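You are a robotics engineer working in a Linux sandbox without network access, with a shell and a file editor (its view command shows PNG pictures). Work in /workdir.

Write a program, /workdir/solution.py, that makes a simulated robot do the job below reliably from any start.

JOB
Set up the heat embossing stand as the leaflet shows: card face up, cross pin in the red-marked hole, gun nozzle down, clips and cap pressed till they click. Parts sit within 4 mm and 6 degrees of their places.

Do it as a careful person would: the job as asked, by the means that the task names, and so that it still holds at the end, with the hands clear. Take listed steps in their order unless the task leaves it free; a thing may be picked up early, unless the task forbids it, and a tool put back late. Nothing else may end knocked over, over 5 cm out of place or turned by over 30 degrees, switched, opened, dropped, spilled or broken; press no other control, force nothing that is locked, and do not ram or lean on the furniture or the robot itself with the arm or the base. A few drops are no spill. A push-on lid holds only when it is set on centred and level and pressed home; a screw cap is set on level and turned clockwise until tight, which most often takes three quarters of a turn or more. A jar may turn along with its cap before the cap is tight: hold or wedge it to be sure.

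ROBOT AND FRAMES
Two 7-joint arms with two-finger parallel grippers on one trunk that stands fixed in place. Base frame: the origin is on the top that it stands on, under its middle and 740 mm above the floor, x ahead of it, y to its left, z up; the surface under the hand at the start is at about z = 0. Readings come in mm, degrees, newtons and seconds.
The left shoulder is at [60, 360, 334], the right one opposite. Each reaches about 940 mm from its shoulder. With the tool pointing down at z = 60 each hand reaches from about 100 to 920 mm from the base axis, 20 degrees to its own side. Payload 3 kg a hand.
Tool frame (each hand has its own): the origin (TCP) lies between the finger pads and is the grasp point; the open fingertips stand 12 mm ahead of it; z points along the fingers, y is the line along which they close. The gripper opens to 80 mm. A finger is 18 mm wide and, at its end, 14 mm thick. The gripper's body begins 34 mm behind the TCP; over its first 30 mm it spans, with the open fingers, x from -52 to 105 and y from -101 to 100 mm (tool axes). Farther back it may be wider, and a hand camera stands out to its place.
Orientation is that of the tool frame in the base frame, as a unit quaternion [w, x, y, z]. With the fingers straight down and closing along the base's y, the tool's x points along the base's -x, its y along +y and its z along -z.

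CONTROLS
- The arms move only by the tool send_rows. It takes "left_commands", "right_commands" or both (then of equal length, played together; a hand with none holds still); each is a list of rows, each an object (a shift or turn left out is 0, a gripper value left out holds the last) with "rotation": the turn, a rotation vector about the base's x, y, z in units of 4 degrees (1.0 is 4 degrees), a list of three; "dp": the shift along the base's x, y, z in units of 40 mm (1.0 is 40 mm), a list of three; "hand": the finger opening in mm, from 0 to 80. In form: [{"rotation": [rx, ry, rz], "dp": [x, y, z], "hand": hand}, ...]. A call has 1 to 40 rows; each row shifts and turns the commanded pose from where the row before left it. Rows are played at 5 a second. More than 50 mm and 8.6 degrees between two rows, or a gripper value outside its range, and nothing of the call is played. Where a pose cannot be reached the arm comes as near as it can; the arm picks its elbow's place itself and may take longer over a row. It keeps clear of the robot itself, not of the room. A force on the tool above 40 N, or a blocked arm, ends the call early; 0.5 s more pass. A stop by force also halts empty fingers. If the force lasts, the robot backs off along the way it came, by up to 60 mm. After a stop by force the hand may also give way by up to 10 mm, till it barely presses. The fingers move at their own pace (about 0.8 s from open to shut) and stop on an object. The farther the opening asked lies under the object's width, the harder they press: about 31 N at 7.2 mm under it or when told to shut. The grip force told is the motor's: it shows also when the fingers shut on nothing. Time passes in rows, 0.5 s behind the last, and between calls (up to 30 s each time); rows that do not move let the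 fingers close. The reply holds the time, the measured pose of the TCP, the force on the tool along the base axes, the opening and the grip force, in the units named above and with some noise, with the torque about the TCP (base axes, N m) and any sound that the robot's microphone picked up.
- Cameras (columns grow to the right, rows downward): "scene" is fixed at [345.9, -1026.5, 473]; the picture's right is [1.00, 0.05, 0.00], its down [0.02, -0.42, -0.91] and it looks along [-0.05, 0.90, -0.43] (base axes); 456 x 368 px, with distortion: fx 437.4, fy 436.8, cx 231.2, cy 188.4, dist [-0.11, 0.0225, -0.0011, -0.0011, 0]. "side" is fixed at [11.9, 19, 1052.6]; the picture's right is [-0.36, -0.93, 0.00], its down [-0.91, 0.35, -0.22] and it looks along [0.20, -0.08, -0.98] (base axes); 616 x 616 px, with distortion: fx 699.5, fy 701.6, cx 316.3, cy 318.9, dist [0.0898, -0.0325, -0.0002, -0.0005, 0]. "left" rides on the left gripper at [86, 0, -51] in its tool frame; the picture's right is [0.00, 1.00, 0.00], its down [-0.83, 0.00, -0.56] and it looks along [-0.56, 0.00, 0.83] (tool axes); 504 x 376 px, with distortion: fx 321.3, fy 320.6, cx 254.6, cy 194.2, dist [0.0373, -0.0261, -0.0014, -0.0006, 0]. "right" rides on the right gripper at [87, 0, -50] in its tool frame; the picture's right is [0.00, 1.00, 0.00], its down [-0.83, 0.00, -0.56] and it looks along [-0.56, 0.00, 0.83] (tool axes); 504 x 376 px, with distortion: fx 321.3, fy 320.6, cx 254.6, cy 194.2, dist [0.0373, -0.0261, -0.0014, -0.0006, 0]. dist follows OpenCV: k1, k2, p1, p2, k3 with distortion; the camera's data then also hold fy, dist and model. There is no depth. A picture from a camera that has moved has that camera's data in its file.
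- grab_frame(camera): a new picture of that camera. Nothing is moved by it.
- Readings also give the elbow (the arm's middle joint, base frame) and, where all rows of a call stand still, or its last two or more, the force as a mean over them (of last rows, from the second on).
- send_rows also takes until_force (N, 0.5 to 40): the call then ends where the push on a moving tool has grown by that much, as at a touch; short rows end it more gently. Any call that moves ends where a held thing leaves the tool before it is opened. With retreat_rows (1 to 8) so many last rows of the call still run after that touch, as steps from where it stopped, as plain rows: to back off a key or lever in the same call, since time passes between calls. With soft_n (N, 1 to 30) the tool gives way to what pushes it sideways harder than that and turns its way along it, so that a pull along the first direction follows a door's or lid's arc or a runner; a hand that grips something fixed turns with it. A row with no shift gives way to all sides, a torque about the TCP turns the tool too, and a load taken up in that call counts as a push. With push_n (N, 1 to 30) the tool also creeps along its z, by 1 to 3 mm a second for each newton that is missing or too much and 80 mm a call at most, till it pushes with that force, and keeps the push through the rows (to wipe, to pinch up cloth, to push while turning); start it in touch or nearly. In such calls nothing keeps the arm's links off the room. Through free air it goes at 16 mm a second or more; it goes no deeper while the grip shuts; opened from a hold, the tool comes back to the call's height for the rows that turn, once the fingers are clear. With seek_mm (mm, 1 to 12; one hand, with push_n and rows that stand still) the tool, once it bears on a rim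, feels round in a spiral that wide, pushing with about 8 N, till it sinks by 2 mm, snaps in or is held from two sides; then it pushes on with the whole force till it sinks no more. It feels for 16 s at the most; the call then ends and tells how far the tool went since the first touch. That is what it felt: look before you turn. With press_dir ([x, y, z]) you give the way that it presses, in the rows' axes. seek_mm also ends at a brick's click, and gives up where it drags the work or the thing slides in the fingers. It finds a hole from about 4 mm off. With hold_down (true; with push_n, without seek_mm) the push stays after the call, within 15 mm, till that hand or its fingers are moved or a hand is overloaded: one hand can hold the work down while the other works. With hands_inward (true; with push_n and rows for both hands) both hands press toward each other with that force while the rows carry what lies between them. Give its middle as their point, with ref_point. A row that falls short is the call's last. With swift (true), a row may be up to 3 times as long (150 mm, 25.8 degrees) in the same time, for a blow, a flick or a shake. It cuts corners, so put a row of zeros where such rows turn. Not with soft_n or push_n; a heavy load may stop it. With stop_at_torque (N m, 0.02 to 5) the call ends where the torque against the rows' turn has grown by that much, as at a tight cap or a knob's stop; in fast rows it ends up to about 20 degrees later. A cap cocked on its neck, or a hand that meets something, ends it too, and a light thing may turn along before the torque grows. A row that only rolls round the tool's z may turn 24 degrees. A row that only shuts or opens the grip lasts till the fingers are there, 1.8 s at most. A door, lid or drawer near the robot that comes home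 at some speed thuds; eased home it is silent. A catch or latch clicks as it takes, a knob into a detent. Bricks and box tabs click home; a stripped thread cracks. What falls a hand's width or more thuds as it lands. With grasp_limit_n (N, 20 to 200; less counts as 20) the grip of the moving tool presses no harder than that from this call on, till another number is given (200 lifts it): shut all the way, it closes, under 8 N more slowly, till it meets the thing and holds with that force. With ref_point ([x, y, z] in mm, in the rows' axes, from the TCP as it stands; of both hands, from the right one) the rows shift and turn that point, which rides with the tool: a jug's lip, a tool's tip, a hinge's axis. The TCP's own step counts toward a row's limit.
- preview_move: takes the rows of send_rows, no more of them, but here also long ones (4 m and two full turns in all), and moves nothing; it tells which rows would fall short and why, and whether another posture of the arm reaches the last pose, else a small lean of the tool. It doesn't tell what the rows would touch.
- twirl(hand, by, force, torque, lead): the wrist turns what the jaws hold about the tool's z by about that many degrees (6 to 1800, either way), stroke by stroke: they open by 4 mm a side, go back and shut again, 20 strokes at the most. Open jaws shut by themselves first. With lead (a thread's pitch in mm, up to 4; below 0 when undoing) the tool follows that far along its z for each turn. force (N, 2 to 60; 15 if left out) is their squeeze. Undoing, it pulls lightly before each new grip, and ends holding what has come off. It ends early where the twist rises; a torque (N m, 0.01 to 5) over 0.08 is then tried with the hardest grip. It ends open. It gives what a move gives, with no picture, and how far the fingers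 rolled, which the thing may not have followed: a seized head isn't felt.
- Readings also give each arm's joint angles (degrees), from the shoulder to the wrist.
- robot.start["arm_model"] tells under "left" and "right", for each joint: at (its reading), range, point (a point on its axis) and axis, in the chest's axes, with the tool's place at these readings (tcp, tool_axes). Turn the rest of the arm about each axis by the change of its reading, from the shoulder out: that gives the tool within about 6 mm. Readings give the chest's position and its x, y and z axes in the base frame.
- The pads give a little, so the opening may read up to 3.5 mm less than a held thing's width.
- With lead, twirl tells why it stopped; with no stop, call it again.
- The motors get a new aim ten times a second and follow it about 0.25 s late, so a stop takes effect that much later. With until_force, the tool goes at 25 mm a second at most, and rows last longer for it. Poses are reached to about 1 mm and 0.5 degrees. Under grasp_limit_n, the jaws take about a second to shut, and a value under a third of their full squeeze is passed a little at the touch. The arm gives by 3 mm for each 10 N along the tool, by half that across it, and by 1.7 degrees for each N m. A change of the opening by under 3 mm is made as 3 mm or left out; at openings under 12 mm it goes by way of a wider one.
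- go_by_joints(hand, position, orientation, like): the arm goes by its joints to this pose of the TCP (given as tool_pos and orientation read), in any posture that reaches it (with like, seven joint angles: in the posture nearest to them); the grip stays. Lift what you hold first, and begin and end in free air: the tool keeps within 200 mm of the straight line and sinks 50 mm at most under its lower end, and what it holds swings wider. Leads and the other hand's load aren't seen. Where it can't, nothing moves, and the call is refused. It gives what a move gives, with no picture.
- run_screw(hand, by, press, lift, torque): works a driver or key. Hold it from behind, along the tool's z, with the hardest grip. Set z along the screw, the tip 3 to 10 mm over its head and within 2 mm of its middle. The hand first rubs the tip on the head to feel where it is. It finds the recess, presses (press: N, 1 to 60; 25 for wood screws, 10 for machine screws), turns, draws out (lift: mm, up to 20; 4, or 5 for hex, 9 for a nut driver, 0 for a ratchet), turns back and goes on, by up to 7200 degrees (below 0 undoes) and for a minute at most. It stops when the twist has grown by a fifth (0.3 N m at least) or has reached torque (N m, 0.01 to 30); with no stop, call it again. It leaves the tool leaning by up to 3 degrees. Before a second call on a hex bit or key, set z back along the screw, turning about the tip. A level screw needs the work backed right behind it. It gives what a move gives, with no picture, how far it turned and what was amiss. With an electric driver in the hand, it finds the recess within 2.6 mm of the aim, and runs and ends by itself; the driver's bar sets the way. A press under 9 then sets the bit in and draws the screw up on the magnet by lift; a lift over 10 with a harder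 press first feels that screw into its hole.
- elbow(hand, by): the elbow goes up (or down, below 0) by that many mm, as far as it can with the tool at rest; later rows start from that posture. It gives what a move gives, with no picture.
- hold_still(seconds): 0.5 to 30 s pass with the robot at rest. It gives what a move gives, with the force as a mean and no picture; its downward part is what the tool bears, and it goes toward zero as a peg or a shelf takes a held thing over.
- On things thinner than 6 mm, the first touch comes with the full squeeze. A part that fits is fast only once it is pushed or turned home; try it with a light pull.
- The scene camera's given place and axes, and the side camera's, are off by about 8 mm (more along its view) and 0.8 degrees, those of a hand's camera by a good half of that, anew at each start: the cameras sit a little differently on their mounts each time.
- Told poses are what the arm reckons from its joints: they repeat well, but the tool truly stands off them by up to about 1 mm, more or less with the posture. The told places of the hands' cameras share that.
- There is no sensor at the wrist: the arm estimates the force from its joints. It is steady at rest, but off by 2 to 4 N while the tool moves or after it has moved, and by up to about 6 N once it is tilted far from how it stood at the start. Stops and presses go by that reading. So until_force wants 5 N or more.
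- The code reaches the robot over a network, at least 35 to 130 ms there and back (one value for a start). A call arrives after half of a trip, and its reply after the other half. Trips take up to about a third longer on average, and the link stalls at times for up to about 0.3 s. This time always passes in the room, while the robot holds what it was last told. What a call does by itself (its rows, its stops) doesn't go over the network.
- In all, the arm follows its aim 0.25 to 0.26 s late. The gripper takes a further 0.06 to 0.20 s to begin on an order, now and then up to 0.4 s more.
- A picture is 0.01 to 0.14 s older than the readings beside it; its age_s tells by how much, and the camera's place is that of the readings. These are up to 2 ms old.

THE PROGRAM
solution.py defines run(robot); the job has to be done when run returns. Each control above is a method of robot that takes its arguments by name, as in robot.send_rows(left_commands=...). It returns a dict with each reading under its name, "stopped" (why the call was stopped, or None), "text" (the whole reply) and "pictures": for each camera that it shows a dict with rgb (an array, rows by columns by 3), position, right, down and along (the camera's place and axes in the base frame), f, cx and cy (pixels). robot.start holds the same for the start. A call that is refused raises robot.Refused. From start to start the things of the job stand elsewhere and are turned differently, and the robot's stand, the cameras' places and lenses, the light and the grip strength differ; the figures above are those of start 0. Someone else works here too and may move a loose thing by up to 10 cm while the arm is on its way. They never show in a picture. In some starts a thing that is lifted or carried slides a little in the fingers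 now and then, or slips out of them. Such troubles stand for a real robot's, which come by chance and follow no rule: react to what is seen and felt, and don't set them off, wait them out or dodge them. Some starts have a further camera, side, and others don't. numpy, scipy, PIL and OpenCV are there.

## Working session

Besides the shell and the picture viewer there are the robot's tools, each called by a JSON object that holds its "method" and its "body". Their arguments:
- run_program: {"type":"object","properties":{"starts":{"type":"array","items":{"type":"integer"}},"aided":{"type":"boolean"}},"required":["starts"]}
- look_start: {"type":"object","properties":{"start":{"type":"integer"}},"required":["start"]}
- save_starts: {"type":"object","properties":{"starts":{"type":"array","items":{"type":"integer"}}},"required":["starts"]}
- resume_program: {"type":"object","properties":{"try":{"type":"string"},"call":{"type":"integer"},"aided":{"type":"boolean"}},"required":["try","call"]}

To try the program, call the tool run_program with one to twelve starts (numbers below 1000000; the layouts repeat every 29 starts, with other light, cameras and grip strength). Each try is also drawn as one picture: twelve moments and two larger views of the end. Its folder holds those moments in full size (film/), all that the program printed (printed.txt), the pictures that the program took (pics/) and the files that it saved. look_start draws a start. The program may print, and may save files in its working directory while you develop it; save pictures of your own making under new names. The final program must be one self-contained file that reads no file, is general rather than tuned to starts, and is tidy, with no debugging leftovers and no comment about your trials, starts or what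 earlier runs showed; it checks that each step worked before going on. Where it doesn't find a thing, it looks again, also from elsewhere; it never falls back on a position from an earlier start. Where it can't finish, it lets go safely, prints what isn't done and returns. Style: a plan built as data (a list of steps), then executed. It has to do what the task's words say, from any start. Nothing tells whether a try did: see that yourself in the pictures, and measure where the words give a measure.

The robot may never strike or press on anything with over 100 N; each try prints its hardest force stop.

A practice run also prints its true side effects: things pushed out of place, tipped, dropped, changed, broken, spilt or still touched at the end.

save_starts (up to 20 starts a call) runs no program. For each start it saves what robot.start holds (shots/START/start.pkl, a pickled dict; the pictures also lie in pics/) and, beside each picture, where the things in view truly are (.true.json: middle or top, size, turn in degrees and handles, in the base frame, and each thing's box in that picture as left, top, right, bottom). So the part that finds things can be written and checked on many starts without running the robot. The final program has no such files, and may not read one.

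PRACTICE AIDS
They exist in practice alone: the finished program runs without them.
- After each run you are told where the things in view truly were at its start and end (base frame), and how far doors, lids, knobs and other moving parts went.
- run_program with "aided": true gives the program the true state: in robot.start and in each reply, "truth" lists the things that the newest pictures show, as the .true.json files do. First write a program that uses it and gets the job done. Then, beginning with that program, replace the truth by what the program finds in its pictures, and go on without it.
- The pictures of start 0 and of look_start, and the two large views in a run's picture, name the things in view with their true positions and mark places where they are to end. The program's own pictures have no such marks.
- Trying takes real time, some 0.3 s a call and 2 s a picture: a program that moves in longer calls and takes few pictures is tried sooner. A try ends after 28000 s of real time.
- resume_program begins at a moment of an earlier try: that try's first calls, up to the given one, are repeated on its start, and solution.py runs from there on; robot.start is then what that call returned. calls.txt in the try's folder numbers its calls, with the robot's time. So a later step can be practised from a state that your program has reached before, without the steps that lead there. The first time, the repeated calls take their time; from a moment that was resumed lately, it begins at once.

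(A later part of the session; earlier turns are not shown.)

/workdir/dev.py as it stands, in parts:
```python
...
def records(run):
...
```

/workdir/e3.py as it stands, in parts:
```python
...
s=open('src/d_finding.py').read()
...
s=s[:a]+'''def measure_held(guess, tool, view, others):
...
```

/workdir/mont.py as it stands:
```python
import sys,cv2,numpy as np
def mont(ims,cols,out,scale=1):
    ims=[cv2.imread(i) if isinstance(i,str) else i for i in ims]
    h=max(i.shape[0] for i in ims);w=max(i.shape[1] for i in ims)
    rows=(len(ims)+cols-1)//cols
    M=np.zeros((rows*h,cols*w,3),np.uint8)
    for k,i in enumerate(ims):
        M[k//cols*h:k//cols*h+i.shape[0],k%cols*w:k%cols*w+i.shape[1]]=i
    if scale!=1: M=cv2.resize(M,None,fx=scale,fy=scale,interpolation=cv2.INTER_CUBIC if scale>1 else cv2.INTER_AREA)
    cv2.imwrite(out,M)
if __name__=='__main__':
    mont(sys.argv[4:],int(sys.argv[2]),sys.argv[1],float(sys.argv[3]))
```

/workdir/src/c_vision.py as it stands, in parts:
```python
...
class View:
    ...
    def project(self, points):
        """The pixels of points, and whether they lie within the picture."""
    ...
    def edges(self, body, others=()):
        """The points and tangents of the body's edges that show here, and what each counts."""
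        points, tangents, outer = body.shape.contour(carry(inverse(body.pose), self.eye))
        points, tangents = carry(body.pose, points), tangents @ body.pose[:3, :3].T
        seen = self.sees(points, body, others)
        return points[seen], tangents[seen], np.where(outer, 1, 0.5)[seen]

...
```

{"method": "run_program", "body": {"starts": [116,124,125,126,127,128,129,130,131,132,133,134], "aided": true}}

```text
start 116: the program ran to its end; ended at 648 s after 443 calls; force stops 0; side effects: none; picture: runs/050_start116/film.png
truly, at the start (base frame, mm): gold powder pot middle [228.0, -95.0, 28.0], turned -109.0 degrees; copper powder pot middle [193.0, -287.0, 28.0], turned -112.0 degrees; silver powder pot middle [134.0, -129.0, 17.0], turned -92.0 degrees; white tile middle [473.0, 73.0, 13.0], turned 103.0 degrees; powdered card middle [330.0, 105.0, 20.0], turned -90.0 degrees; square column middle [440.0, -15.0, 88.0], turned -90.0 degrees; cross pin middle [356.0, -388.0, 18.0], turned 152.0 degrees; holder arm middle [322.0, -5.0, 25.0], turned -90.0 degrees; cordless heat gun middle [446.0, -460.0, 32.0], turned -180.0 degrees; red clip middle [203.0, 128.0, 18.0], turned 111.0 degrees; red clip middle [183.0, 196.0, 16.0], turned 162.0 degrees; column cap middle [203.0, -10.0, 17.0], turned 178.0 degrees; heat stand leaflet middle [623.0, -226.0, 133.0], turned -89.0 degrees; stand base middle [380.0, -200.0, 31.0], turned -90.0 degrees; purple project board middle [335.0, -200.0, 16.0], turned -90.0 degrees; teal ribbon reel middle [670.0, -700.0, 10.0], turned 90.0 degrees
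truly, at the end (base frame, mm): gold powder pot middle [331.0, -286.0, 42.0], turned -109.0 degrees; copper powder pot middle [381.0, -286.0, 42.0], turned -103.0 degrees; silver powder pot middle [431.0, -286.0, 42.0], turned -41.0 degrees; white tile middle [352.0, -165.0, 27.0], turned 90.0 degrees; powdered card middle [352.0, -165.0, 33.0], turned -90.0 degrees; square column middle [426.0, -166.0, 102.0], turned -90.0 degrees; cross pin middle [426.0, -170.0, 110.0], turned 180.0 degrees; holder arm middle [382.0, -166.0, 126.0], turned -90.0 degrees; cordless heat gun middle [347.0, -167.0, 175.0], turned -91.0 degrees; red clip middle [352.0, -218.0, 44.0], turned -39.0 degrees; red clip middle [352.0, -112.0, 44.0], turned -143.0 degrees; column cap middle [424.0, -166.0, 181.0], turned 148.0 degrees; heat stand leaflet middle [623.0, -226.0, 133.0], turned -89.0 degrees
The stand is set up.

start 124: the program ran to its end; ended at 692 s after 485 calls; force stops 0; side effects: none; picture: runs/050_start124/film.png
truly, at the start (base frame, mm): gold powder pot middle [174.0, -155.0, 17.0], turned -102.0 degrees; copper powder pot middle [179.0, -57.0, 17.0], turned 78.0 degrees; silver powder pot middle [274.0, -38.0, 28.0], turned 26.0 degrees; white tile middle [542.0, 230.0, 13.0], turned -55.0 degrees; powdered card middle [380.0, 205.0, 20.0], turned -90.0 degrees; square column middle [490.0, 85.0, 88.0], turned -90.0 degrees; cross pin middle [405.0, -288.0, 18.0], turned 152.0 degrees; holder arm middle [372.0, 95.0, 25.0], turned -90.0 degrees; cordless heat gun middle [496.0, -360.0, 32.0], turned -180.0 degrees; red clip middle [231.0, 207.0, 18.0], turned -170.0 degrees; red clip middle [268.0, 287.0, 18.0], turned 120.0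 degrees; column cap middle [168.0, 75.0, 8.0], turned 125.0 degrees; stand base middle [430.0, -100.0, 31.0], turned -90.0 degrees; heat stand leaflet middle [668.0, -86.0, 133.0], turned -89.0 degrees; purple project board middle [385.0, -100.0, 16.0], turned -90.0 degrees
truly, at the end (base frame, mm): gold powder pot middle [380.0, -186.0, 42.0], turned 127.0 degrees; copper powder pot middle [430.0, -186.0, 42.0], turned 116.0 degrees; silver powder pot middle [481.0, -186.0, 42.0], turned 5.0 degrees; white tile middle [403.0, -65.0, 27.0], turned -90.0 degrees; powdered card middle [402.0, -65.0, 33.0], turned -90.0 degrees; square column middle [476.0, -65.0, 102.0], turned -90.0 degrees; cross pin middle [476.0, -69.0, 110.0], turned -180.0 degrees; holder arm middle [432.0, -65.0, 126.0], turned -90.0 degrees; cordless heat gun middle [397.0, -65.0, 175.0], turned -71.0 degrees; red clip middle [402.0, -12.0, 44.0], turned 158.0 degrees; red clip middle [402.0, -118.0, 44.0], turned 151.0 degrees; column cap middle [474.0, -65.0, 181.0], turned 126.0 degrees
Trying again, as the copper pot has left the fingers.
The stand is set up.

start 125: the program ran to its end; ended at 643 s after 445 calls; force stops 0; side effects: none; picture: runs/050_start125/film.png
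truly, at the start (base frame, mm): gold powder pot middle [306.0, -118.0, 28.0], turned -153.0 degrees; copper powder pot middle [228.0, -202.0, 28.0], turned 12.0 degrees; silver powder pot middle [201.0, -264.0, 23.0], turned 148.0 degrees; white tile middle [537.0, 160.0, 13.0], turned 28.0 degrees; powdered card middle [380.0, 105.0, 20.0], turned -90.0 degrees; square column middle [490.0, -15.0, 88.0], turned -90.0 degrees; cross pin middle [406.0, -388.0, 18.0], turned 152.0 degrees; holder arm middle [395.0, -19.0, 25.0], turned 66.0 degrees; cordless heat gun middle [496.0, -460.0, 32.0], turned -180.0 degrees; red clip middle [227.0, 121.0, 18.0], turned -69.0 degrees; red clip middle [299.0, 196.0, 16.0], turned -140.0 degrees; column cap middle [242.0, -81.0, 17.0], turned -69.0 degrees; heat stand leaflet middle [676.0, -253.0, 133.0], turned -89.0 degrees; stand base middle [430.0, -200.0, 31.0], turned -90.0 degrees; purple project board middle [385.0, -200.0, 16.0], turned -90.0 degrees; napkin middle [431.0, 361.0, 27.0], its own corners [[329.0, 467.0, 45.0], [367.0, 330.0, 0.0], [522.0, 266.0, 8.0], [581.0, 347.0, 15.0]], 23% lying open
truly, at the end (base frame, mm): gold powder pot middle [381.0, -286.0, 42.0], turned -111.0 degrees; copper powder pot middle [429.0, -286.0, 42.0], turned 102.0 degrees; silver powder pot middle [480.0, -286.0, 42.0], turned -101.0 degrees; white tile middle [403.0, -165.0, 27.0], turned 90.0 degrees; powdered card middle [402.0, -164.0, 33.0], turned -90.0 degrees; square column middle [476.0, -165.0, 102.0], turned -90.0 degrees; cross pin middle [476.0, -171.0, 110.0], turned 0.0 degrees; holder arm middle [432.0, -165.0, 126.0], turned -90.0 degrees; cordless heat gun middle [397.0, -165.0, 175.0], turned -91.0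 degrees; red clip middle [402.0, -218.0, 44.0], turned 170.0 degrees; red clip middle [402.0, -112.0, 44.0], turned -86.0 degrees; column cap middle [474.0, -165.0, 181.0], turned -59.0 degrees; heat stand leaflet middle [676.0, -253.0, 133.0], turned -89.0 degrees
Trying again, as the gold pot is not where it was.
The stand is set up.

start 126: the program ran to its end; ended at 689 s after 490 calls; force stops 0; side effects: none; picture: runs/050_start126/film.png
truly, at the start (base frame, mm): gold powder pot middle [242.0, -170.0, 28.0], turned -24.0 degrees; copper powder pot middle [177.0, -101.0, 17.0], turned 104.0 degrees; silver powder pot middle [297.0, -147.0, 28.0], turned 94.0 degrees; white tile middle [474.0, 159.0, 13.0], turned 95.0 degrees; powdered card middle [380.0, 205.0, 20.0], turned -90.0 degrees; square column middle [490.0, 85.0, 88.0], turned -90.0 degrees; cross pin middle [406.0, -288.0, 18.0], turned 152.0 degrees; holder arm middle [372.0, 95.0, 25.0], turned -90.0 degrees; cordless heat gun middle [496.0, -360.0, 32.0], turned -180.0 degrees; red clip middle [242.0, 254.0, 18.0], turned -178.0 degrees; red clip middle [309.0, 244.0, 18.0], turned -90.0 degrees; column cap middle [319.0, -24.0, 17.0], turned -126.0 degrees; heat stand leaflet middle [672.0, -71.0, 133.0], turned -92.0 degrees; stand base middle [430.0, -100.0, 31.0], turned -90.0 degrees; purple project board middle [385.0, -100.0, 16.0], turned -90.0 degrees; napkin middle [431.0, 461.0, 27.0], its own corners [[329.0, 567.0, 45.0], [367.0, 430.0, 0.0], [522.0, 366.0, 8.0], [581.0, 447.0, 15.0]], 23% lying open
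truly, at the end (base frame, mm): gold powder pot middle [380.0, -186.0, 42.0], turned -3.0 degrees; copper powder pot middle [430.0, -185.0, 42.0], turned 140.0 degrees; silver powder pot middle [479.0, -186.0, 42.0], turned 74.0 degrees; white tile middle [403.0, -64.0, 27.0], turned 90.0 degrees; powdered card middle [403.0, -64.0, 33.0], turned -90.0 degrees; square column middle [476.0, -65.0, 102.0], turned -90.0 degrees; cross pin middle [476.0, -70.0, 110.0], turned -1.0 degrees; holder arm middle [432.0, -64.0, 126.0], turned -90.0 degrees; cordless heat gun middle [397.0, -64.0, 175.0], turned -71.0 degrees; red clip middle [402.0, -118.0, 44.0], turned 144.0 degrees; red clip middle [402.0, -12.0, 44.0], turned -112.0 degrees; column cap middle [474.0, -65.0, 181.0], turned -71.0 degrees
Trying again, as the column has left the fingers.
The stand is set up.

start 127: the program ran to its end; ended at 751 s after 547 calls; force stops 0; side effects: none; picture: runs/050_start127/film.png
truly, at the start (base frame, mm): gold powder pot middle [202.0, 3.0, 19.0], turned 70.0 degrees; copper powder pot middle [221.0, -166.0, 28.0], turned 21.0 degrees; silver powder pot middle [276.0, -148.0, 28.0], turned 88.0 degrees; white tile middle [458.0, 304.0, 11.0], turned -126.0 degrees; powdered card middle [380.0, 205.0, 20.0], turned -90.0 degrees; square column middle [490.0, 85.0, 88.0], turned -90.0 degrees; cross pin middle [405.0, -288.0, 18.0], turned 152.0 degrees; holder arm middle [372.0, 95.0, 25.0], turned -90.0 degrees; cordless heat gun middle [496.0, -360.0, 32.0], turned -180.0 degrees; red clip middle [257.0, 249.0, 18.0], turned -141.0 degrees; red clip middle [269.0, 120.0, 18.0], turned -105.0 degrees; column cap middle [256.0, 46.0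, 17.0], turned -80.0 degrees; heat stand leaflet middle [675.0, -66.0, 133.0], turned -89.0 degrees; napkin middle [431.0, 461.0, 27.0], its own corners [[329.0, 567.0, 45.0], [367.0, 430.0, 0.0], [522.0, 365.0, 8.0], [581.0, 446.0, 15.0]], 23% lying open; stand base middle [430.0, -100.0, 31.0], turned -90.0 degrees; patterned paper pad middle [665.0, 540.0, 5.0], turned -83.0 degrees
truly, at the end (base frame, mm): gold powder pot middle [381.0, -187.0, 42.0], turned 18.0 degrees; copper powder pot middle [431.0, -186.0, 42.0], turned 12.0 degrees; silver powder pot middle [480.0, -187.0, 42.0], turned 68.0 degrees; white tile middle [403.0, -65.0, 27.0], turned 90.0 degrees; powdered card middle [403.0, -63.0, 33.0], turned -91.0 degrees; square column middle [476.0, -65.0, 102.0], turned -90.0 degrees; cross pin middle [476.0, -69.0, 110.0], turned 180.0 degrees; holder arm middle [432.0, -65.0, 126.0], turned -90.0 degrees; cordless heat gun middle [397.0, -65.0, 175.0], turned -71.0 degrees; red clip middle [402.0, -118.0, 44.0], turned 179.0 degrees; red clip middle [402.0, -12.0, 44.0], turned -125.0 degrees; column cap middle [474.0, -65.0, 181.0], turned -110.0 degrees
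The stand is set up.

start 128: the program ran to its end; ended at 664 s after 525 calls; force stops 0; side effects: none; picture: runs/050_start128/film.png
truly, at the start (base frame, mm): gold powder pot middle [298.0, -107.0, 28.0], turned -70.0 degrees; copper powder pot middle [182.0, -308.0, 17.0], turned -87.0 degrees; silver powder pot middle [248.0, -224.0, 28.0], turned 170.0 degrees; white tile middle [495.0, 57.0, 13.0], turned 179.0 degrees; powdered card middle [380.0, 105.0, 20.0], turned -90.0 degrees; square column middle [490.0, -15.0, 88.0], turned -90.0 degrees; cross pin middle [405.0, -388.0, 18.0], turned 152.0 degrees; holder arm middle [372.0, -5.0, 25.0], turned -90.0 degrees; cordless heat gun middle [496.0, -460.0, 32.0], turned -180.0 degrees; red clip middle [177.0, 85.0, 9.0], turned -76.0 degrees; red clip middle [291.0, 106.0, 18.0], turned -73.0 degrees; column cap middle [324.0, -218.0, 17.0], turned 0.0 degrees; heat stand leaflet middle [679.0, -175.0, 133.0], turned -92.0 degrees; stand base middle [430.0, -200.0, 31.0], turned -90.0 degrees; purple project board middle [385.0, -200.0, 16.0], turned -90.0 degrees; napkin middle [431.0, 361.0, 27.0], its own corners [[329.0, 467.0, 45.0], [367.0, 330.0, 0.0], [522.0, 265.0, 8.0], [581.0, 346.0, 15.0]], 23% lying open
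truly, at the end (base frame, mm): gold powder pot middle [298.0, -107.0, 28.0], turned -70.0 degrees; copper powder pot middle [182.0, -308.0, 17.0], turned -87.0 degrees; silver powder pot middle [248.0, -224.0, 28.0], turned 169.0 degrees; white tile middle [402.0, -165.0, 27.0], turned -90.0 degrees; powdered card middle [373.0, -31.0, 24.0], turned -50.0 degrees; square column middle [490.0, -15.0, 88.0], turned -90.0 degrees; cross pin middle [405.0, -388.0, 18.0], turned 153.0 degrees; holder arm middle [372.0, -5.0, 25.0], turned -90.0 degrees; cordless heat gun middle [496.0, -460.0, 32.0], turned -180.0 degrees; red clip middle [177.0, 85.0, 9.0], turned -76.0 degrees; red clip middle [291.0, 106.0, 18.0], turned -74.0 degrees; column cap middle [324.0, -218.0, 17.0], turned 0.0 degrees; heat stand leaflet middle [679.0, -175.0, 133.0], turned -92.0 degrees
Trying again, as the card has left the fingers.
Trying again, as the fingers shut to 0 mm, which does not fit the card.
Trying again, as the card was not found.
Trying again, as the card is not where it was.
Trying again, as the card was not found.
Trying again, as the card is not where it was.
Trying again, as the card was not found.
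Trying again, as the card was not found.
Stopping, as the card could not be brought to its place.
Not done: lay the card face up on the tile; press the first clip on its stud; press the second clip on its stud; stand the gold pot in its ring; stand the copper pot in its ring; stand the silver pot in its ring; stand the column in its socket; push the pin through the red-marked hole; lower the holder down the column onto the pin; press the cap on the column; hang the gun nozzle down in the holder's ring

start 129: the program ran to its end; ended at 561 s after 423 calls; force stops 0; side effects: none; picture: runs/050_start129/film.png
truly, at the start (base frame, mm): gold powder pot middle [290.0, 46.0, 28.0], turned 135.0 degrees; copper powder pot middle [197.0, 73.0, 19.0], turned -137.0 degrees; silver powder pot middle [201.0, 8.0, 19.0], turned -84.0 degrees; white tile middle [476.0, 271.0, 13.0], turned 88.0 degrees; powdered card middle [380.0, 305.0, 20.0], turned -90.0 degrees; square column middle [490.0, 185.0, 88.0], turned -90.0 degrees; cross pin middle [405.0, -188.0, 18.0], turned 152.0 degrees; holder arm middle [388.0, 159.0, 25.0], turned -87.0 degrees; cordless heat gun middle [496.0, -260.0, 32.0], turned -180.0 degrees; red clip middle [272.0, 342.0, 18.0], turned 83.0 degrees; red clip middle [275.0, 397.0, 16.0], turned 11.0 degrees; column cap middle [125.0, 116.0, 8.0], turned 4.0 degrees; heat stand leaflet middle [664.0, 41.0, 133.0], turned -90.0 degrees; napkin middle [431.0, 561.0, 27.0], its own corners [[329.0, 667.0, 45.0], [367.0, 530.0, 0.0], [522.0, 465.0, 8.0], [581.0, 546.0, 15.0]], 23% lying open; stand base middle [430.0, 0.0, 31.0], turned -90.0 degrees; patterned paper pad middle [665.0, 640.0, 5.0], turned -83.0 degrees
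truly, at the end (base frame, mm): gold powder pot middle [380.0, -86.0, 42.0], turned 105.0 degrees; copper powder pot middle [430.0, -85.0, 42.0], turned 164.0 degrees; silver powder pot middle [480.0, -85.0, 42.0], turned -123.0 degrees; white tile middle [402.0, 36.0, 27.0], turned 90.0 degrees; powdered card middle [402.0, 36.0, 33.0], turned -90.0 degrees; square column middle [476.0, 35.0, 102.0], turned -90.0 degrees; cross pin middle [476.0, 32.0, 110.0], turned -178.0 degrees; holder arm middle [432.0, 36.0, 126.0], turned -90.0 degrees; cordless heat gun middle [397.0, 36.0, 175.0], turned -41.0 degrees; red clip middle [402.0, -18.0, 44.0], turned 93.0 degrees; red clip middle [402.0, 88.0, 44.0], turned 24.0 degrees; column cap middle [474.0, 35.0, 181.0], turned -17.0 degrees
The stand is set up.

start 130: the program ran to its end; ended at 689 s after 495 calls; force stops 0; side effects: none; picture: runs/050_start130/film.png
truly, at the start (base frame, mm): gold powder pot middle [199.0, -58.0, 19.0], turned 164.0 degrees; copper powder pot middle [297.0, -55.0, 28.0], turned -56.0 degrees; silver powder pot middle [230.0, -137.0, 28.0], turned -144.0 degrees; white tile middle [552.0, 151.0, 13.0], turned -139.0 degrees; powdered card middle [380.0, 155.0, 20.0], turned -90.0 degrees; square column middle [490.0, 35.0, 88.0], turned -90.0 degrees; cross pin middle [405.0, -338.0, 18.0], turned 152.0 degrees; holder arm middle [372.0, 45.0, 25.0], turned -90.0 degrees; cordless heat gun middle [496.0, -410.0, 32.0], turned -180.0 degrees; red clip middle [271.0, 206.0, 18.0], turned 14.0 degrees; red clip middle [213.0, 92.0, 16.0], turned 115.0 degrees; column cap middle [236.0, 0.0, 17.0], turned 41.0 degrees; heat stand leaflet middle [671.0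, -180.0, 133.0], turned -92.0 degrees; napkin middle [431.0, 411.0, 27.0], its own corners [[329.0, 517.0, 45.0], [367.0, 380.0, 0.0], [522.0, 315.0, 8.0], [581.0, 396.0, 15.0]], 23% lying open; stand base middle [430.0, -150.0, 31.0], turned -90.0 degrees; purple project board middle [385.0, -150.0, 16.0], turned -90.0 degrees
truly, at the end (base frame, mm): gold powder pot middle [381.0, -236.0, 42.0], turned 135.0 degrees; copper powder pot middle [430.0, -235.0, 42.0], turned -87.0 degrees; silver powder pot middle [480.0, -236.0, 42.0], turned -43.0 degrees; white tile middle [402.0, -115.0, 27.0], turned -90.0 degrees; powdered card middle [403.0, -115.0, 33.0], turned -90.0 degrees; square column middle [476.0, -115.0, 102.0], turned -90.0 degrees; cross pin middle [476.0, -122.0, 110.0], turned 1.0 degrees; holder arm middle [432.0, -115.0, 126.0], turned -90.0 degrees; cordless heat gun middle [397.0, -115.0, 175.0], turned -102.0 degrees; red clip middle [402.0, -168.0, 44.0], turned -36.0 degrees; red clip middle [402.0, -62.0, 44.0], turned 59.0 degrees; column cap middle [473.0, -115.0, 181.0], turned 42.0 degrees; heat stand leaflet middle [671.0, -180.0, 133.0], turned -92.0 degrees
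Trying again, as the copper pot has left the fingers.
Trying again, as the column has left the fingers.
The stand is set up.

start 131: the program ran to its end; ended at 689 s after 497 calls; force stops 0; side effects: none; picture: runs/050_start131/film.png
truly, at the start (base frame, mm): gold powder pot middle [140.0, 6.0, 19.0], turned -85.0 degrees; copper powder pot middle [309.0, -203.0, 28.0], turned -73.0 degrees; silver powder pot middle [245.0, -18.0, 28.0], turned 140.0 degrees; white tile middle [380.0, 296.0, 12.0], turned 96.0 degrees; powdered card middle [380.0, 205.0, 20.0], turned -90.0 degrees; square column middle [490.0, 85.0, 88.0], turned -90.0 degrees; cross pin middle [405.0, -288.0, 18.0], turned 152.0 degrees; holder arm middle [372.0, 95.0, 25.0], turned -90.0 degrees; cordless heat gun middle [496.0, -360.0, 32.0], turned -180.0 degrees; red clip middle [170.0, 197.0, 9.0], turned -132.0 degrees; red clip middle [303.0, 259.0, 18.0], turned 52.0 degrees; column cap middle [227.0, 43.0, 17.0], turned -88.0 degrees; heat stand leaflet middle [670.0, -126.0, 133.0], turned -92.0 degrees; napkin middle [431.0, 461.0, 27.0], its own corners [[329.0, 567.0, 45.0], [367.0, 430.0, 0.0], [522.0, 365.0, 8.0], [581.0, 446.0, 15.0]], 23% lying open; stand base middle [430.0, -100.0, 31.0], turned -90.0 degrees; purple project board middle [385.0, -100.0, 16.0], turned -90.0 degrees
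truly, at the end (base frame, mm): gold powder pot middle [381.0, -186.0, 42.0], turned -75.0 degrees; copper powder pot middle [430.0, -185.0, 42.0], turned -147.0 degrees; silver powder pot middle [480.0, -186.0, 42.0], turned 111.0 degrees; white tile middle [403.0, -65.0, 27.0], turned 90.0 degrees; powdered card middle [403.0, -65.0, 33.0], turned -90.0 degrees; square column middle [476.0, -65.0, 102.0], turned -90.0 degrees; cross pin middle [476.0, -69.0, 110.0], turned -180.0 degrees; holder arm middle [432.0, -65.0, 126.0], turned -90.0 degrees; cordless heat gun middle [397.0, -65.0, 175.0], turned -80.0 degrees; red clip middle [402.0, -12.0, 44.0], turned -162.0 degrees; red clip middle [402.0, -118.0, 44.0], turned 21.0 degrees; column cap middle [474.0, -65.0, 181.0], turned -112.0 degrees
Trying again, as the copper pot has left the fingers.
The stand is set up.

start 132: the program ran to its end; ended at 354 s after 232 calls; force stops 0; side effects: none; picture: runs/050_start132/film.png
truly, at the start (base frame, mm): gold powder pot middle [182.0, -146.0, 17.0], turned 85.0 degrees; copper powder pot middle [199.0, -206.0, 19.0], turned 113.0 degrees; silver powder pot middle [291.0, -97.0, 28.0], turned 134.0 degrees; white tile middle [558.0, 230.0, 12.0], turned -164.0 degrees; powdered card middle [380.0, 205.0, 20.0], turned -90.0 degrees; square column middle [490.0, 85.0, 88.0], turned -90.0 degrees; cross pin middle [405.0, -288.0, 18.0], turned 152.0 degrees; holder arm middle [372.0, 95.0, 25.0], turned -90.0 degrees; cordless heat gun middle [496.0, -360.0, 32.0], turned -180.0 degrees; red clip middle [163.0, 171.0, 9.0], turned 125.0 degrees; red clip middle [227.0, 275.0, 18.0], turned -75.0 degrees; column cap middle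 [322.0, 6.0, 17.0], turned 92.0 degrees; heat stand leaflet middle [670.0, -100.0, 133.0], turned -90.0 degrees; stand base middle [430.0, -100.0, 31.0], turned -90.0 degrees; purple project board middle [385.0, -100.0, 16.0], turned -90.0 degrees; napkin middle [431.0, 461.0, 27.0], its own corners [[329.0, 567.0, 45.0], [367.0, 430.0, 0.0], [522.0, 365.0, 8.0], [581.0, 446.0, 15.0]], 23% lying open
truly, at the end (base frame, mm): gold powder pot middle [182.0, -146.0, 17.0], turned 85.0 degrees; copper powder pot middle [199.0, -206.0, 19.0], turned 113.0 degrees; silver powder pot middle [291.0, -97.0, 28.0], turned 134.0 degrees; white tile middle [644.0, 243.0, 4.0], turned -159.0 degrees; powdered card middle [380.0, 205.0, 20.0], turned -90.0 degrees; square column middle [490.0, 85.0, 88.0], turned -90.0 degrees; cross pin middle [405.0, -288.0, 18.0], turned 152.0 degrees; holder arm middle [372.0, 95.0, 25.0], turned -90.0 degrees; cordless heat gun middle [496.0, -360.0, 32.0], turned -180.0 degrees; red clip middle [163.0, 171.0, 9.0], turned 125.0 degrees; red clip middle [227.0, 275.0, 18.0], turned -75.0 degrees; column cap middle [322.0, 6.0, 17.0], turned 92.0 degrees
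Trying again, as the tile is not where it was.
Trying again, as no grip on the tile leaves the hand enough room.
Trying again, as no grip on the tile leaves the hand enough room.
Trying again, as no grip on the tile leaves the hand enough room.
Trying again, as no grip on the tile leaves the hand enough room.
Trying again, as no grip on the tile leaves the hand enough room.
Trying again, as no grip on the tile leaves the hand enough room.
Trying again, as no grip on the tile leaves the hand enough room.
Stopping, as the tile could not be brought to its place.
Not done: lay the tile in its seat; lay the card face up on the tile; press the first clip on its stud; press the second clip on its stud; stand the gold pot in its ring; stand the copper pot in its ring; stand the silver pot in its ring; stand the column in its socket; push the pin through the red-marked hole; lower the holder down the column onto the pin; press the cap on the column; hang the gun nozzle down in the holder's ring

start 133: the program ran to its end; ended at 681 s after 494 calls; force stops 0; side effects: none; picture: runs/050_start133/film.png
truly, at the start (base frame, mm): gold powder pot middle [301.0, -46.0, 28.0], turned 154.0 degrees; copper powder pot middle [305.0, 11.0, 28.0], turned 85.0 degrees; silver powder pot middle [180.0, 56.0, 17.0], turned 88.0 degrees; white tile middle [485.0, 355.0, 11.0], turned 117.0 degrees; powdered card middle [380.0, 255.0, 20.0], turned -90.0 degrees; square column middle [490.0, 135.0, 88.0], turned -90.0 degrees; cross pin middle [405.0, -238.0, 18.0], turned 152.0 degrees; holder arm middle [372.0, 145.0, 25.0], turned -90.0 degrees; cordless heat gun middle [496.0, -310.0, 32.0], turned -180.0 degrees; red clip middle [268.0, 229.0,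 18.0], turned 81.0 degrees; red clip middle [222.0, 331.0, 18.0], turned -103.0 degrees; column cap middle [299.0, 63.0, 17.0], turned -13.0 degrees; heat stand leaflet middle [670.0, -50.0, 133.0], turned -90.0 degrees; stand base middle [430.0, -50.0, 31.0], turned -90.0 degrees; purple project board middle [385.0, -50.0, 16.0], turned -90.0 degrees; napkin middle [431.0, 511.0, 27.0], its own corners [[329.0, 617.0, 45.0], [367.0, 480.0, 0.0], [522.0, 415.0, 8.0], [581.0, 496.0, 15.0]], 23% lying open
truly, at the end (base frame, mm): gold powder pot middle [381.0, -136.0, 42.0], turned 154.0 degrees; copper powder pot middle [431.0, -136.0, 42.0], turned 61.0 degrees; silver powder pot middle [480.0, -135.0, 42.0], turned -5.0 degrees; white tile middle [402.0, -14.0, 27.0], turned 90.0 degrees; powdered card middle [402.0, -16.0, 33.0], turned -89.0 degrees; square column middle [476.0, -15.0, 102.0], turned -90.0 degrees; cross pin middle [476.0, -22.0, 110.0], turned 180.0 degrees; holder arm middle [432.0, -15.0, 126.0], turned -90.0 degrees; cordless heat gun middle [397.0, -14.0, 175.0], turned -52.0 degrees; red clip middle [402.0, -68.0, 44.0], turned 51.0 degrees; red clip middle [402.0, 38.0, 44.0], turned -114.0 degrees; column cap middle [474.0, -15.0, 181.0], turned -43.0 degrees
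Trying again, as the copper pot is not where it was.
The stand is set up.

start 134: the program ran to its end; ended at 599 s after 432 calls; force stops 0; side effects: none; picture: runs/050_start134/film.png
truly, at the start (base frame, mm): gold powder pot middle [282.0, -141.0, 28.0], turned 27.0 degrees; copper powder pot middle [197.0, -168.0, 19.0], turned 154.0 degrees; silver powder pot middle [272.0, -205.0, 28.0], turned 13.0 degrees; white tile middle [504.0, 280.0, 13.0], turned -22.0 degrees; powdered card middle [380.0, 205.0, 20.0], turned -90.0 degrees; square column middle [490.0, 85.0, 88.0], turned -90.0 degrees; cross pin middle [406.0, -288.0, 18.0], turned 152.0 degrees; holder arm middle [372.0, 95.0, 25.0], turned -90.0 degrees; cordless heat gun middle [496.0, -360.0, 32.0], turned -180.0 degrees; red clip middle [171.0, 237.0, 9.0], turned 16.0 degrees; red clip middle [285.0, 191.0, 18.0], turned 47.0 degrees; column cap middle [213.0, 43.0, 14.0], turned -144.0 degrees; stand base middle [430.0, -100.0, 31.0], turned -90.0 degrees; heat stand leaflet middle [669.0, -21.0, 133.0], turned -91.0 degrees; purple project board middle [385.0, -100.0, 16.0], turned -90.0 degrees; napkin middle [431.0, 461.0, 27.0], its own corners [[329.0, 567.0, 45.0], [367.0, 430.0, 0.0], [522.0, 366.0, 8.0], [581.0, 447.0, 15.0]], 23% lying open
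truly, at the end (base frame, mm): gold powder pot middle [381.0, -186.0, 42.0], turned 37.0 degrees; copper powder pot middle [430.0, -186.0, 42.0], turned 145.0 degrees; silver powder pot middle [480.0, -187.0, 42.0], turned -7.0 degrees; white tile middle [403.0, -65.0, 27.0], turned -90.0 degrees; powdered card middle [402.0, -64.0, 33.0], turned -90.0 degrees; square column middle [476.0, -65.0, 102.0], turned -90.0 degrees; cross pin middle [475.0, -69.0, 110.0], turned -1.0 degrees; holder arm middle [432.0, -65.0, 126.0], turned -90.0 degrees; cordless heat gun middle [397.0, -65.0, 175.0], turned -71.0 degrees; red clip middle [402.0, -118.0, 44.0], turned 17.0 degrees; red clip middle [402.0, -12.0, 44.0], turned 24.0 degrees; column cap middle [473.0, -65.0, 181.0], turned 110.0 degrees
The stand is set up.
```

```bash
cd /workdir; grep -v "track\|find [^c]\|find c[olp]" runs/050_start128/log.txt | cut -c1-150 | sed -n 8,60p; grep -v "track" runs/050_start132/log.txt | cut -c1-150 | sed -n 13,22p; python3 - <<'EOF'
from dev import *
ims=[]
for run,tag in (('050_start128','refine'),('050_start132','confirm')):
    rec,view=records(run); R=[r for r in rec if r['tag']==tag]
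    for r in (R[2:4] if tag=='refine' else R[-1:]):
      for i in ((r['view'],) if tag=='refine' else (r['view'],r['view']-1)):
        v=view(i); im=(255*(v.image[:,:,::-1]/255.)**.7).astype(np.uint8).copy(); im=cv2.resize(im,None,fx=1.5,fy=1.5)
        b=r['bodies'].get(r['name'])
        if b:
            for q in v.project(v.edges(b)[0])[0]: cv2.circle(im,tuple((q*1.5).astype(int)),1,(0,255,0),-1)
        cv2.putText(im,f"{run} {r['n']}",(5,15),0,.5,(255,255,255)); ims.append(im)
mont(ims,2,'v/s.png')
EOF
```

```text
[73 116] settle [0.1 -0. 0.1] [20. 19. 16. 142. -39. 42. -20.] [380. 22. 39. -36.]
[74 118] feel touch [0.2 0.4 2.3] F [-1.6, -1.4, -0.5] gap 55.0
[74 118] short 0.3
[78 122] confirm ok tile e[-0.2 -0.3 -1.2] lean 0.2/0 yaw 0.1/-90 0.93
[78 122] leg card left [379. 104. 33.] tilt 12 cam 90 -> [402. -166. 45.] tilt 12 cam 90 0.1s
[86 131] refine card e[-0.4 0. -0.9] lean 0.0/0 yaw -0.0/-90 0.83 13
[86 131] leg card left [380. 105. 32.] tilt 12 cam 90 -> [402. -166. 45.] tilt 12 cam 90 0.1s
[92 138] shut 53.1 [38. 20. 0. 146. -25. 23. -28.] [360. 12. 22. -40.]
[94 141] send_rows heard = thud -1.6 0.6
[94 141] STOPPED stopped in row 9 (left hand): the held thing left the tool; the commanded pose is now the measured one
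[96 144] PRINT Trying again, as the card has left the fingers.
[108 158] find card lost
[127 184] joints left [27. -12. -24. 110. -5. 81. 4.] -> [-0. -11. 0. 111. -0. 80. 0.] 1.6 s [560. 360. 470.]
[143 197] find card e[102.1 -248.4 8.3] lean 11.1/17 yaw 1.9/-50
[143 197] leg card right [475. -282. 45.] tilt 2 cam -88 -> [401. -165. 46.] tilt 12 cam -90 0.1s
[149 208] refine card e[104.3 -249. 10. ] lean 0.0/17 yaw 0.1/-50 0.38 1
[149 208] leg card right [477. -280. 47.] tilt 12 cam -90 -> [401. -165. 46.] tilt 12 cam -90 0.1s
[155 221] shut 0.0 [22. 18. -11. 147. -26. 19. -53.] [357. 16. 20. -64.]
[157 224] PRINT Trying again, as the fingers shut to 0 mm, which does not fit the card.
[165 233] confirm NO card e[104.3 -249. 10. ] lean 0.0/17 yaw 0.1/-50 0.23
[177 253] find card lost
[213 290] find card lost
[216 301] preview_move left hand would fall short = row 29, 30, 31, 32 (row 29: the arm would meet the other arm; short by 4.0 mm and 0.0 degrees; no 
[217 301] preview_move left hand would fall short = row 27, 28, 29 (row 27: the arm would meet the other arm; short by 14.0 mm and 4.0 degrees; no cle
[218 301] preview_move left hand would fall short = row 31, 32, 33, 34, 35 (row 31: the arm would meet the other arm; short by 17.0 mm and 7.0 degrees
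[219 301] preview_move left hand would fall short = row 33, 34, 35, 36 (row 33: the arm would meet the robot's body; short by 36.0 mm and 7.0 degrees;
[220 301] preview_move left hand would fall short = row 26 (row 26: the arm would meet the other arm; short by 21.0 mm and 2.0 degrees; no clear postu
[221 301] preview_move left hand would fall short = row 27 (row 27: the arm would meet the other arm; short by 25.0 mm and 2.0 degrees; no clear postu
[222 301] preview_move left hand would fall short = row 27 (row 27: the arm would meet the other arm; short by 21.0 mm and 5.0 degrees; no clear postu
[223 301] preview_move left hand would fall short = row 29, 30 (row 29: the arm would meet the other arm; short by 3.0 mm and 0.0 degrees; no clear po
[223 301] find card lost
[224 301] preview_move right hand would fall short = row 29, 30, 31, 32 (row 29: the arm would meet the other arm; short by 10.0 mm and 1.0 degrees; a
[225 301] preview_move right hand would fall short = row 27, 28, 29 (row 27: the arm would meet the other arm; short by 18.0 mm and 5.0 degrees; anoth
[226 301] preview_move right hand would fall short = row 32, 33, 34, 35 (row 32: the arm would meet the robot's body; short by 9.0 mm and 3.0 degrees;
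[227 301] preview_move right hand would fall short = row 33, 34, 35, 36 (row 33: the arm would meet the robot's body; short by 12.0 mm and 2.0 degrees
[228 301] preview_move right hand would fall short = row 26 (row 26: the arm would meet the other arm; short by 26.0 mm and 3.0 degrees; no clear post
[229 301] preview_move right hand would fall short = row 27 (row 27: the arm would meet the other arm; short by 31.0 mm and 2.0 degrees; no clear post
[230 301] preview_move right hand would fall short = row 27 (row 27: the arm would meet the other arm; short by 26.0 mm and 7.0 degrees; no clear post
[231 301] preview_move right hand would fall short = row 29, 30 (row 29: the arm would meet the other arm; short by 9.0 mm and 1.0 degrees; no clear p
[231 301] find card lost
[231 301] PRINT Trying again, as the card was not found.
[247 327] find card lost
[283 367] find card e[102.2 -248.5 7.3] lean 10.5/17 yaw 1.7/-50
[283 367] leg card left [475. -281. 45.] tilt 14 cam 91 -> [401. -164. 45.] tilt 24 cam 90 0.1s
[291 382] refine card e[103.1 -246.3 20.6] lean 33.0/17 yaw -0.7/-50 0.45 1
[291 382] leg card left [476. -274. 64.] tilt 9 cam 89 -> [401. -152. 45.] tilt 24 cam 90 0.1s
[297 392] refine NO card e[103.1 -246.3 20.6] lean 33.0/17 yaw -0.7/-50 0.24 1
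[297 392] PRINT Trying again, as the card is not where it was.
[311 412] find card lost
[347 454] find card lost
[349 464] forecast tight False [-12.2 89.7 145.5 170.5] [-39.3 462.2 628.1] [37. -160. 273.] tilt 20 cam -30
[349 464] forecast tight False [-12.3 110.4 145.4 170.5] [-7.8 462.3 636.8] [37. -160. 273.] tilt 20 cam -30
[349 464] forecast tight False [-1.1 105.4 144. 169.8] [-8.7 451.1 640.2] [37. -160. 273.] tilt 20 cam -30
[54 53] leg tile left [559. 230. 22.] tilt 10 cam -164 -> [402. -66. 36.] tilt 0 cam 90 2.2s
[60 89] refine NO tile e[-86.9 -13.3 8.3] lean 9.5/0 yaw -74.0/-159 0.05 12
[60 89] PRINT Trying again, as the tile is not where it was.
[72 107] find tile e[-66. -177.5 3.5] lean 0.0/0 yaw 179.8/-159
[72 107] PRINT Trying again, as no grip on the tile leaves the hand enough room.
[80 124] confirm NO tile e[-66. -177.5 3.5] lean 0.0/0 yaw 179.8/-159 0.26
[96 146] find tile e[-66.5 -177.1 -0. ] lean 0.0/0 yaw 179.9/-159
[96 146] PRINT Trying again, as no grip on the tile leaves the hand enough room.
[104 162] confirm NO tile e[-66.5 -177.1 -0. ] lean 0.0/0 yaw 179.9/-159 0.20
[120 183] find tile e[-42.7 -177.1 -0. ] lean 0.0/0 yaw -179.2/-159
```

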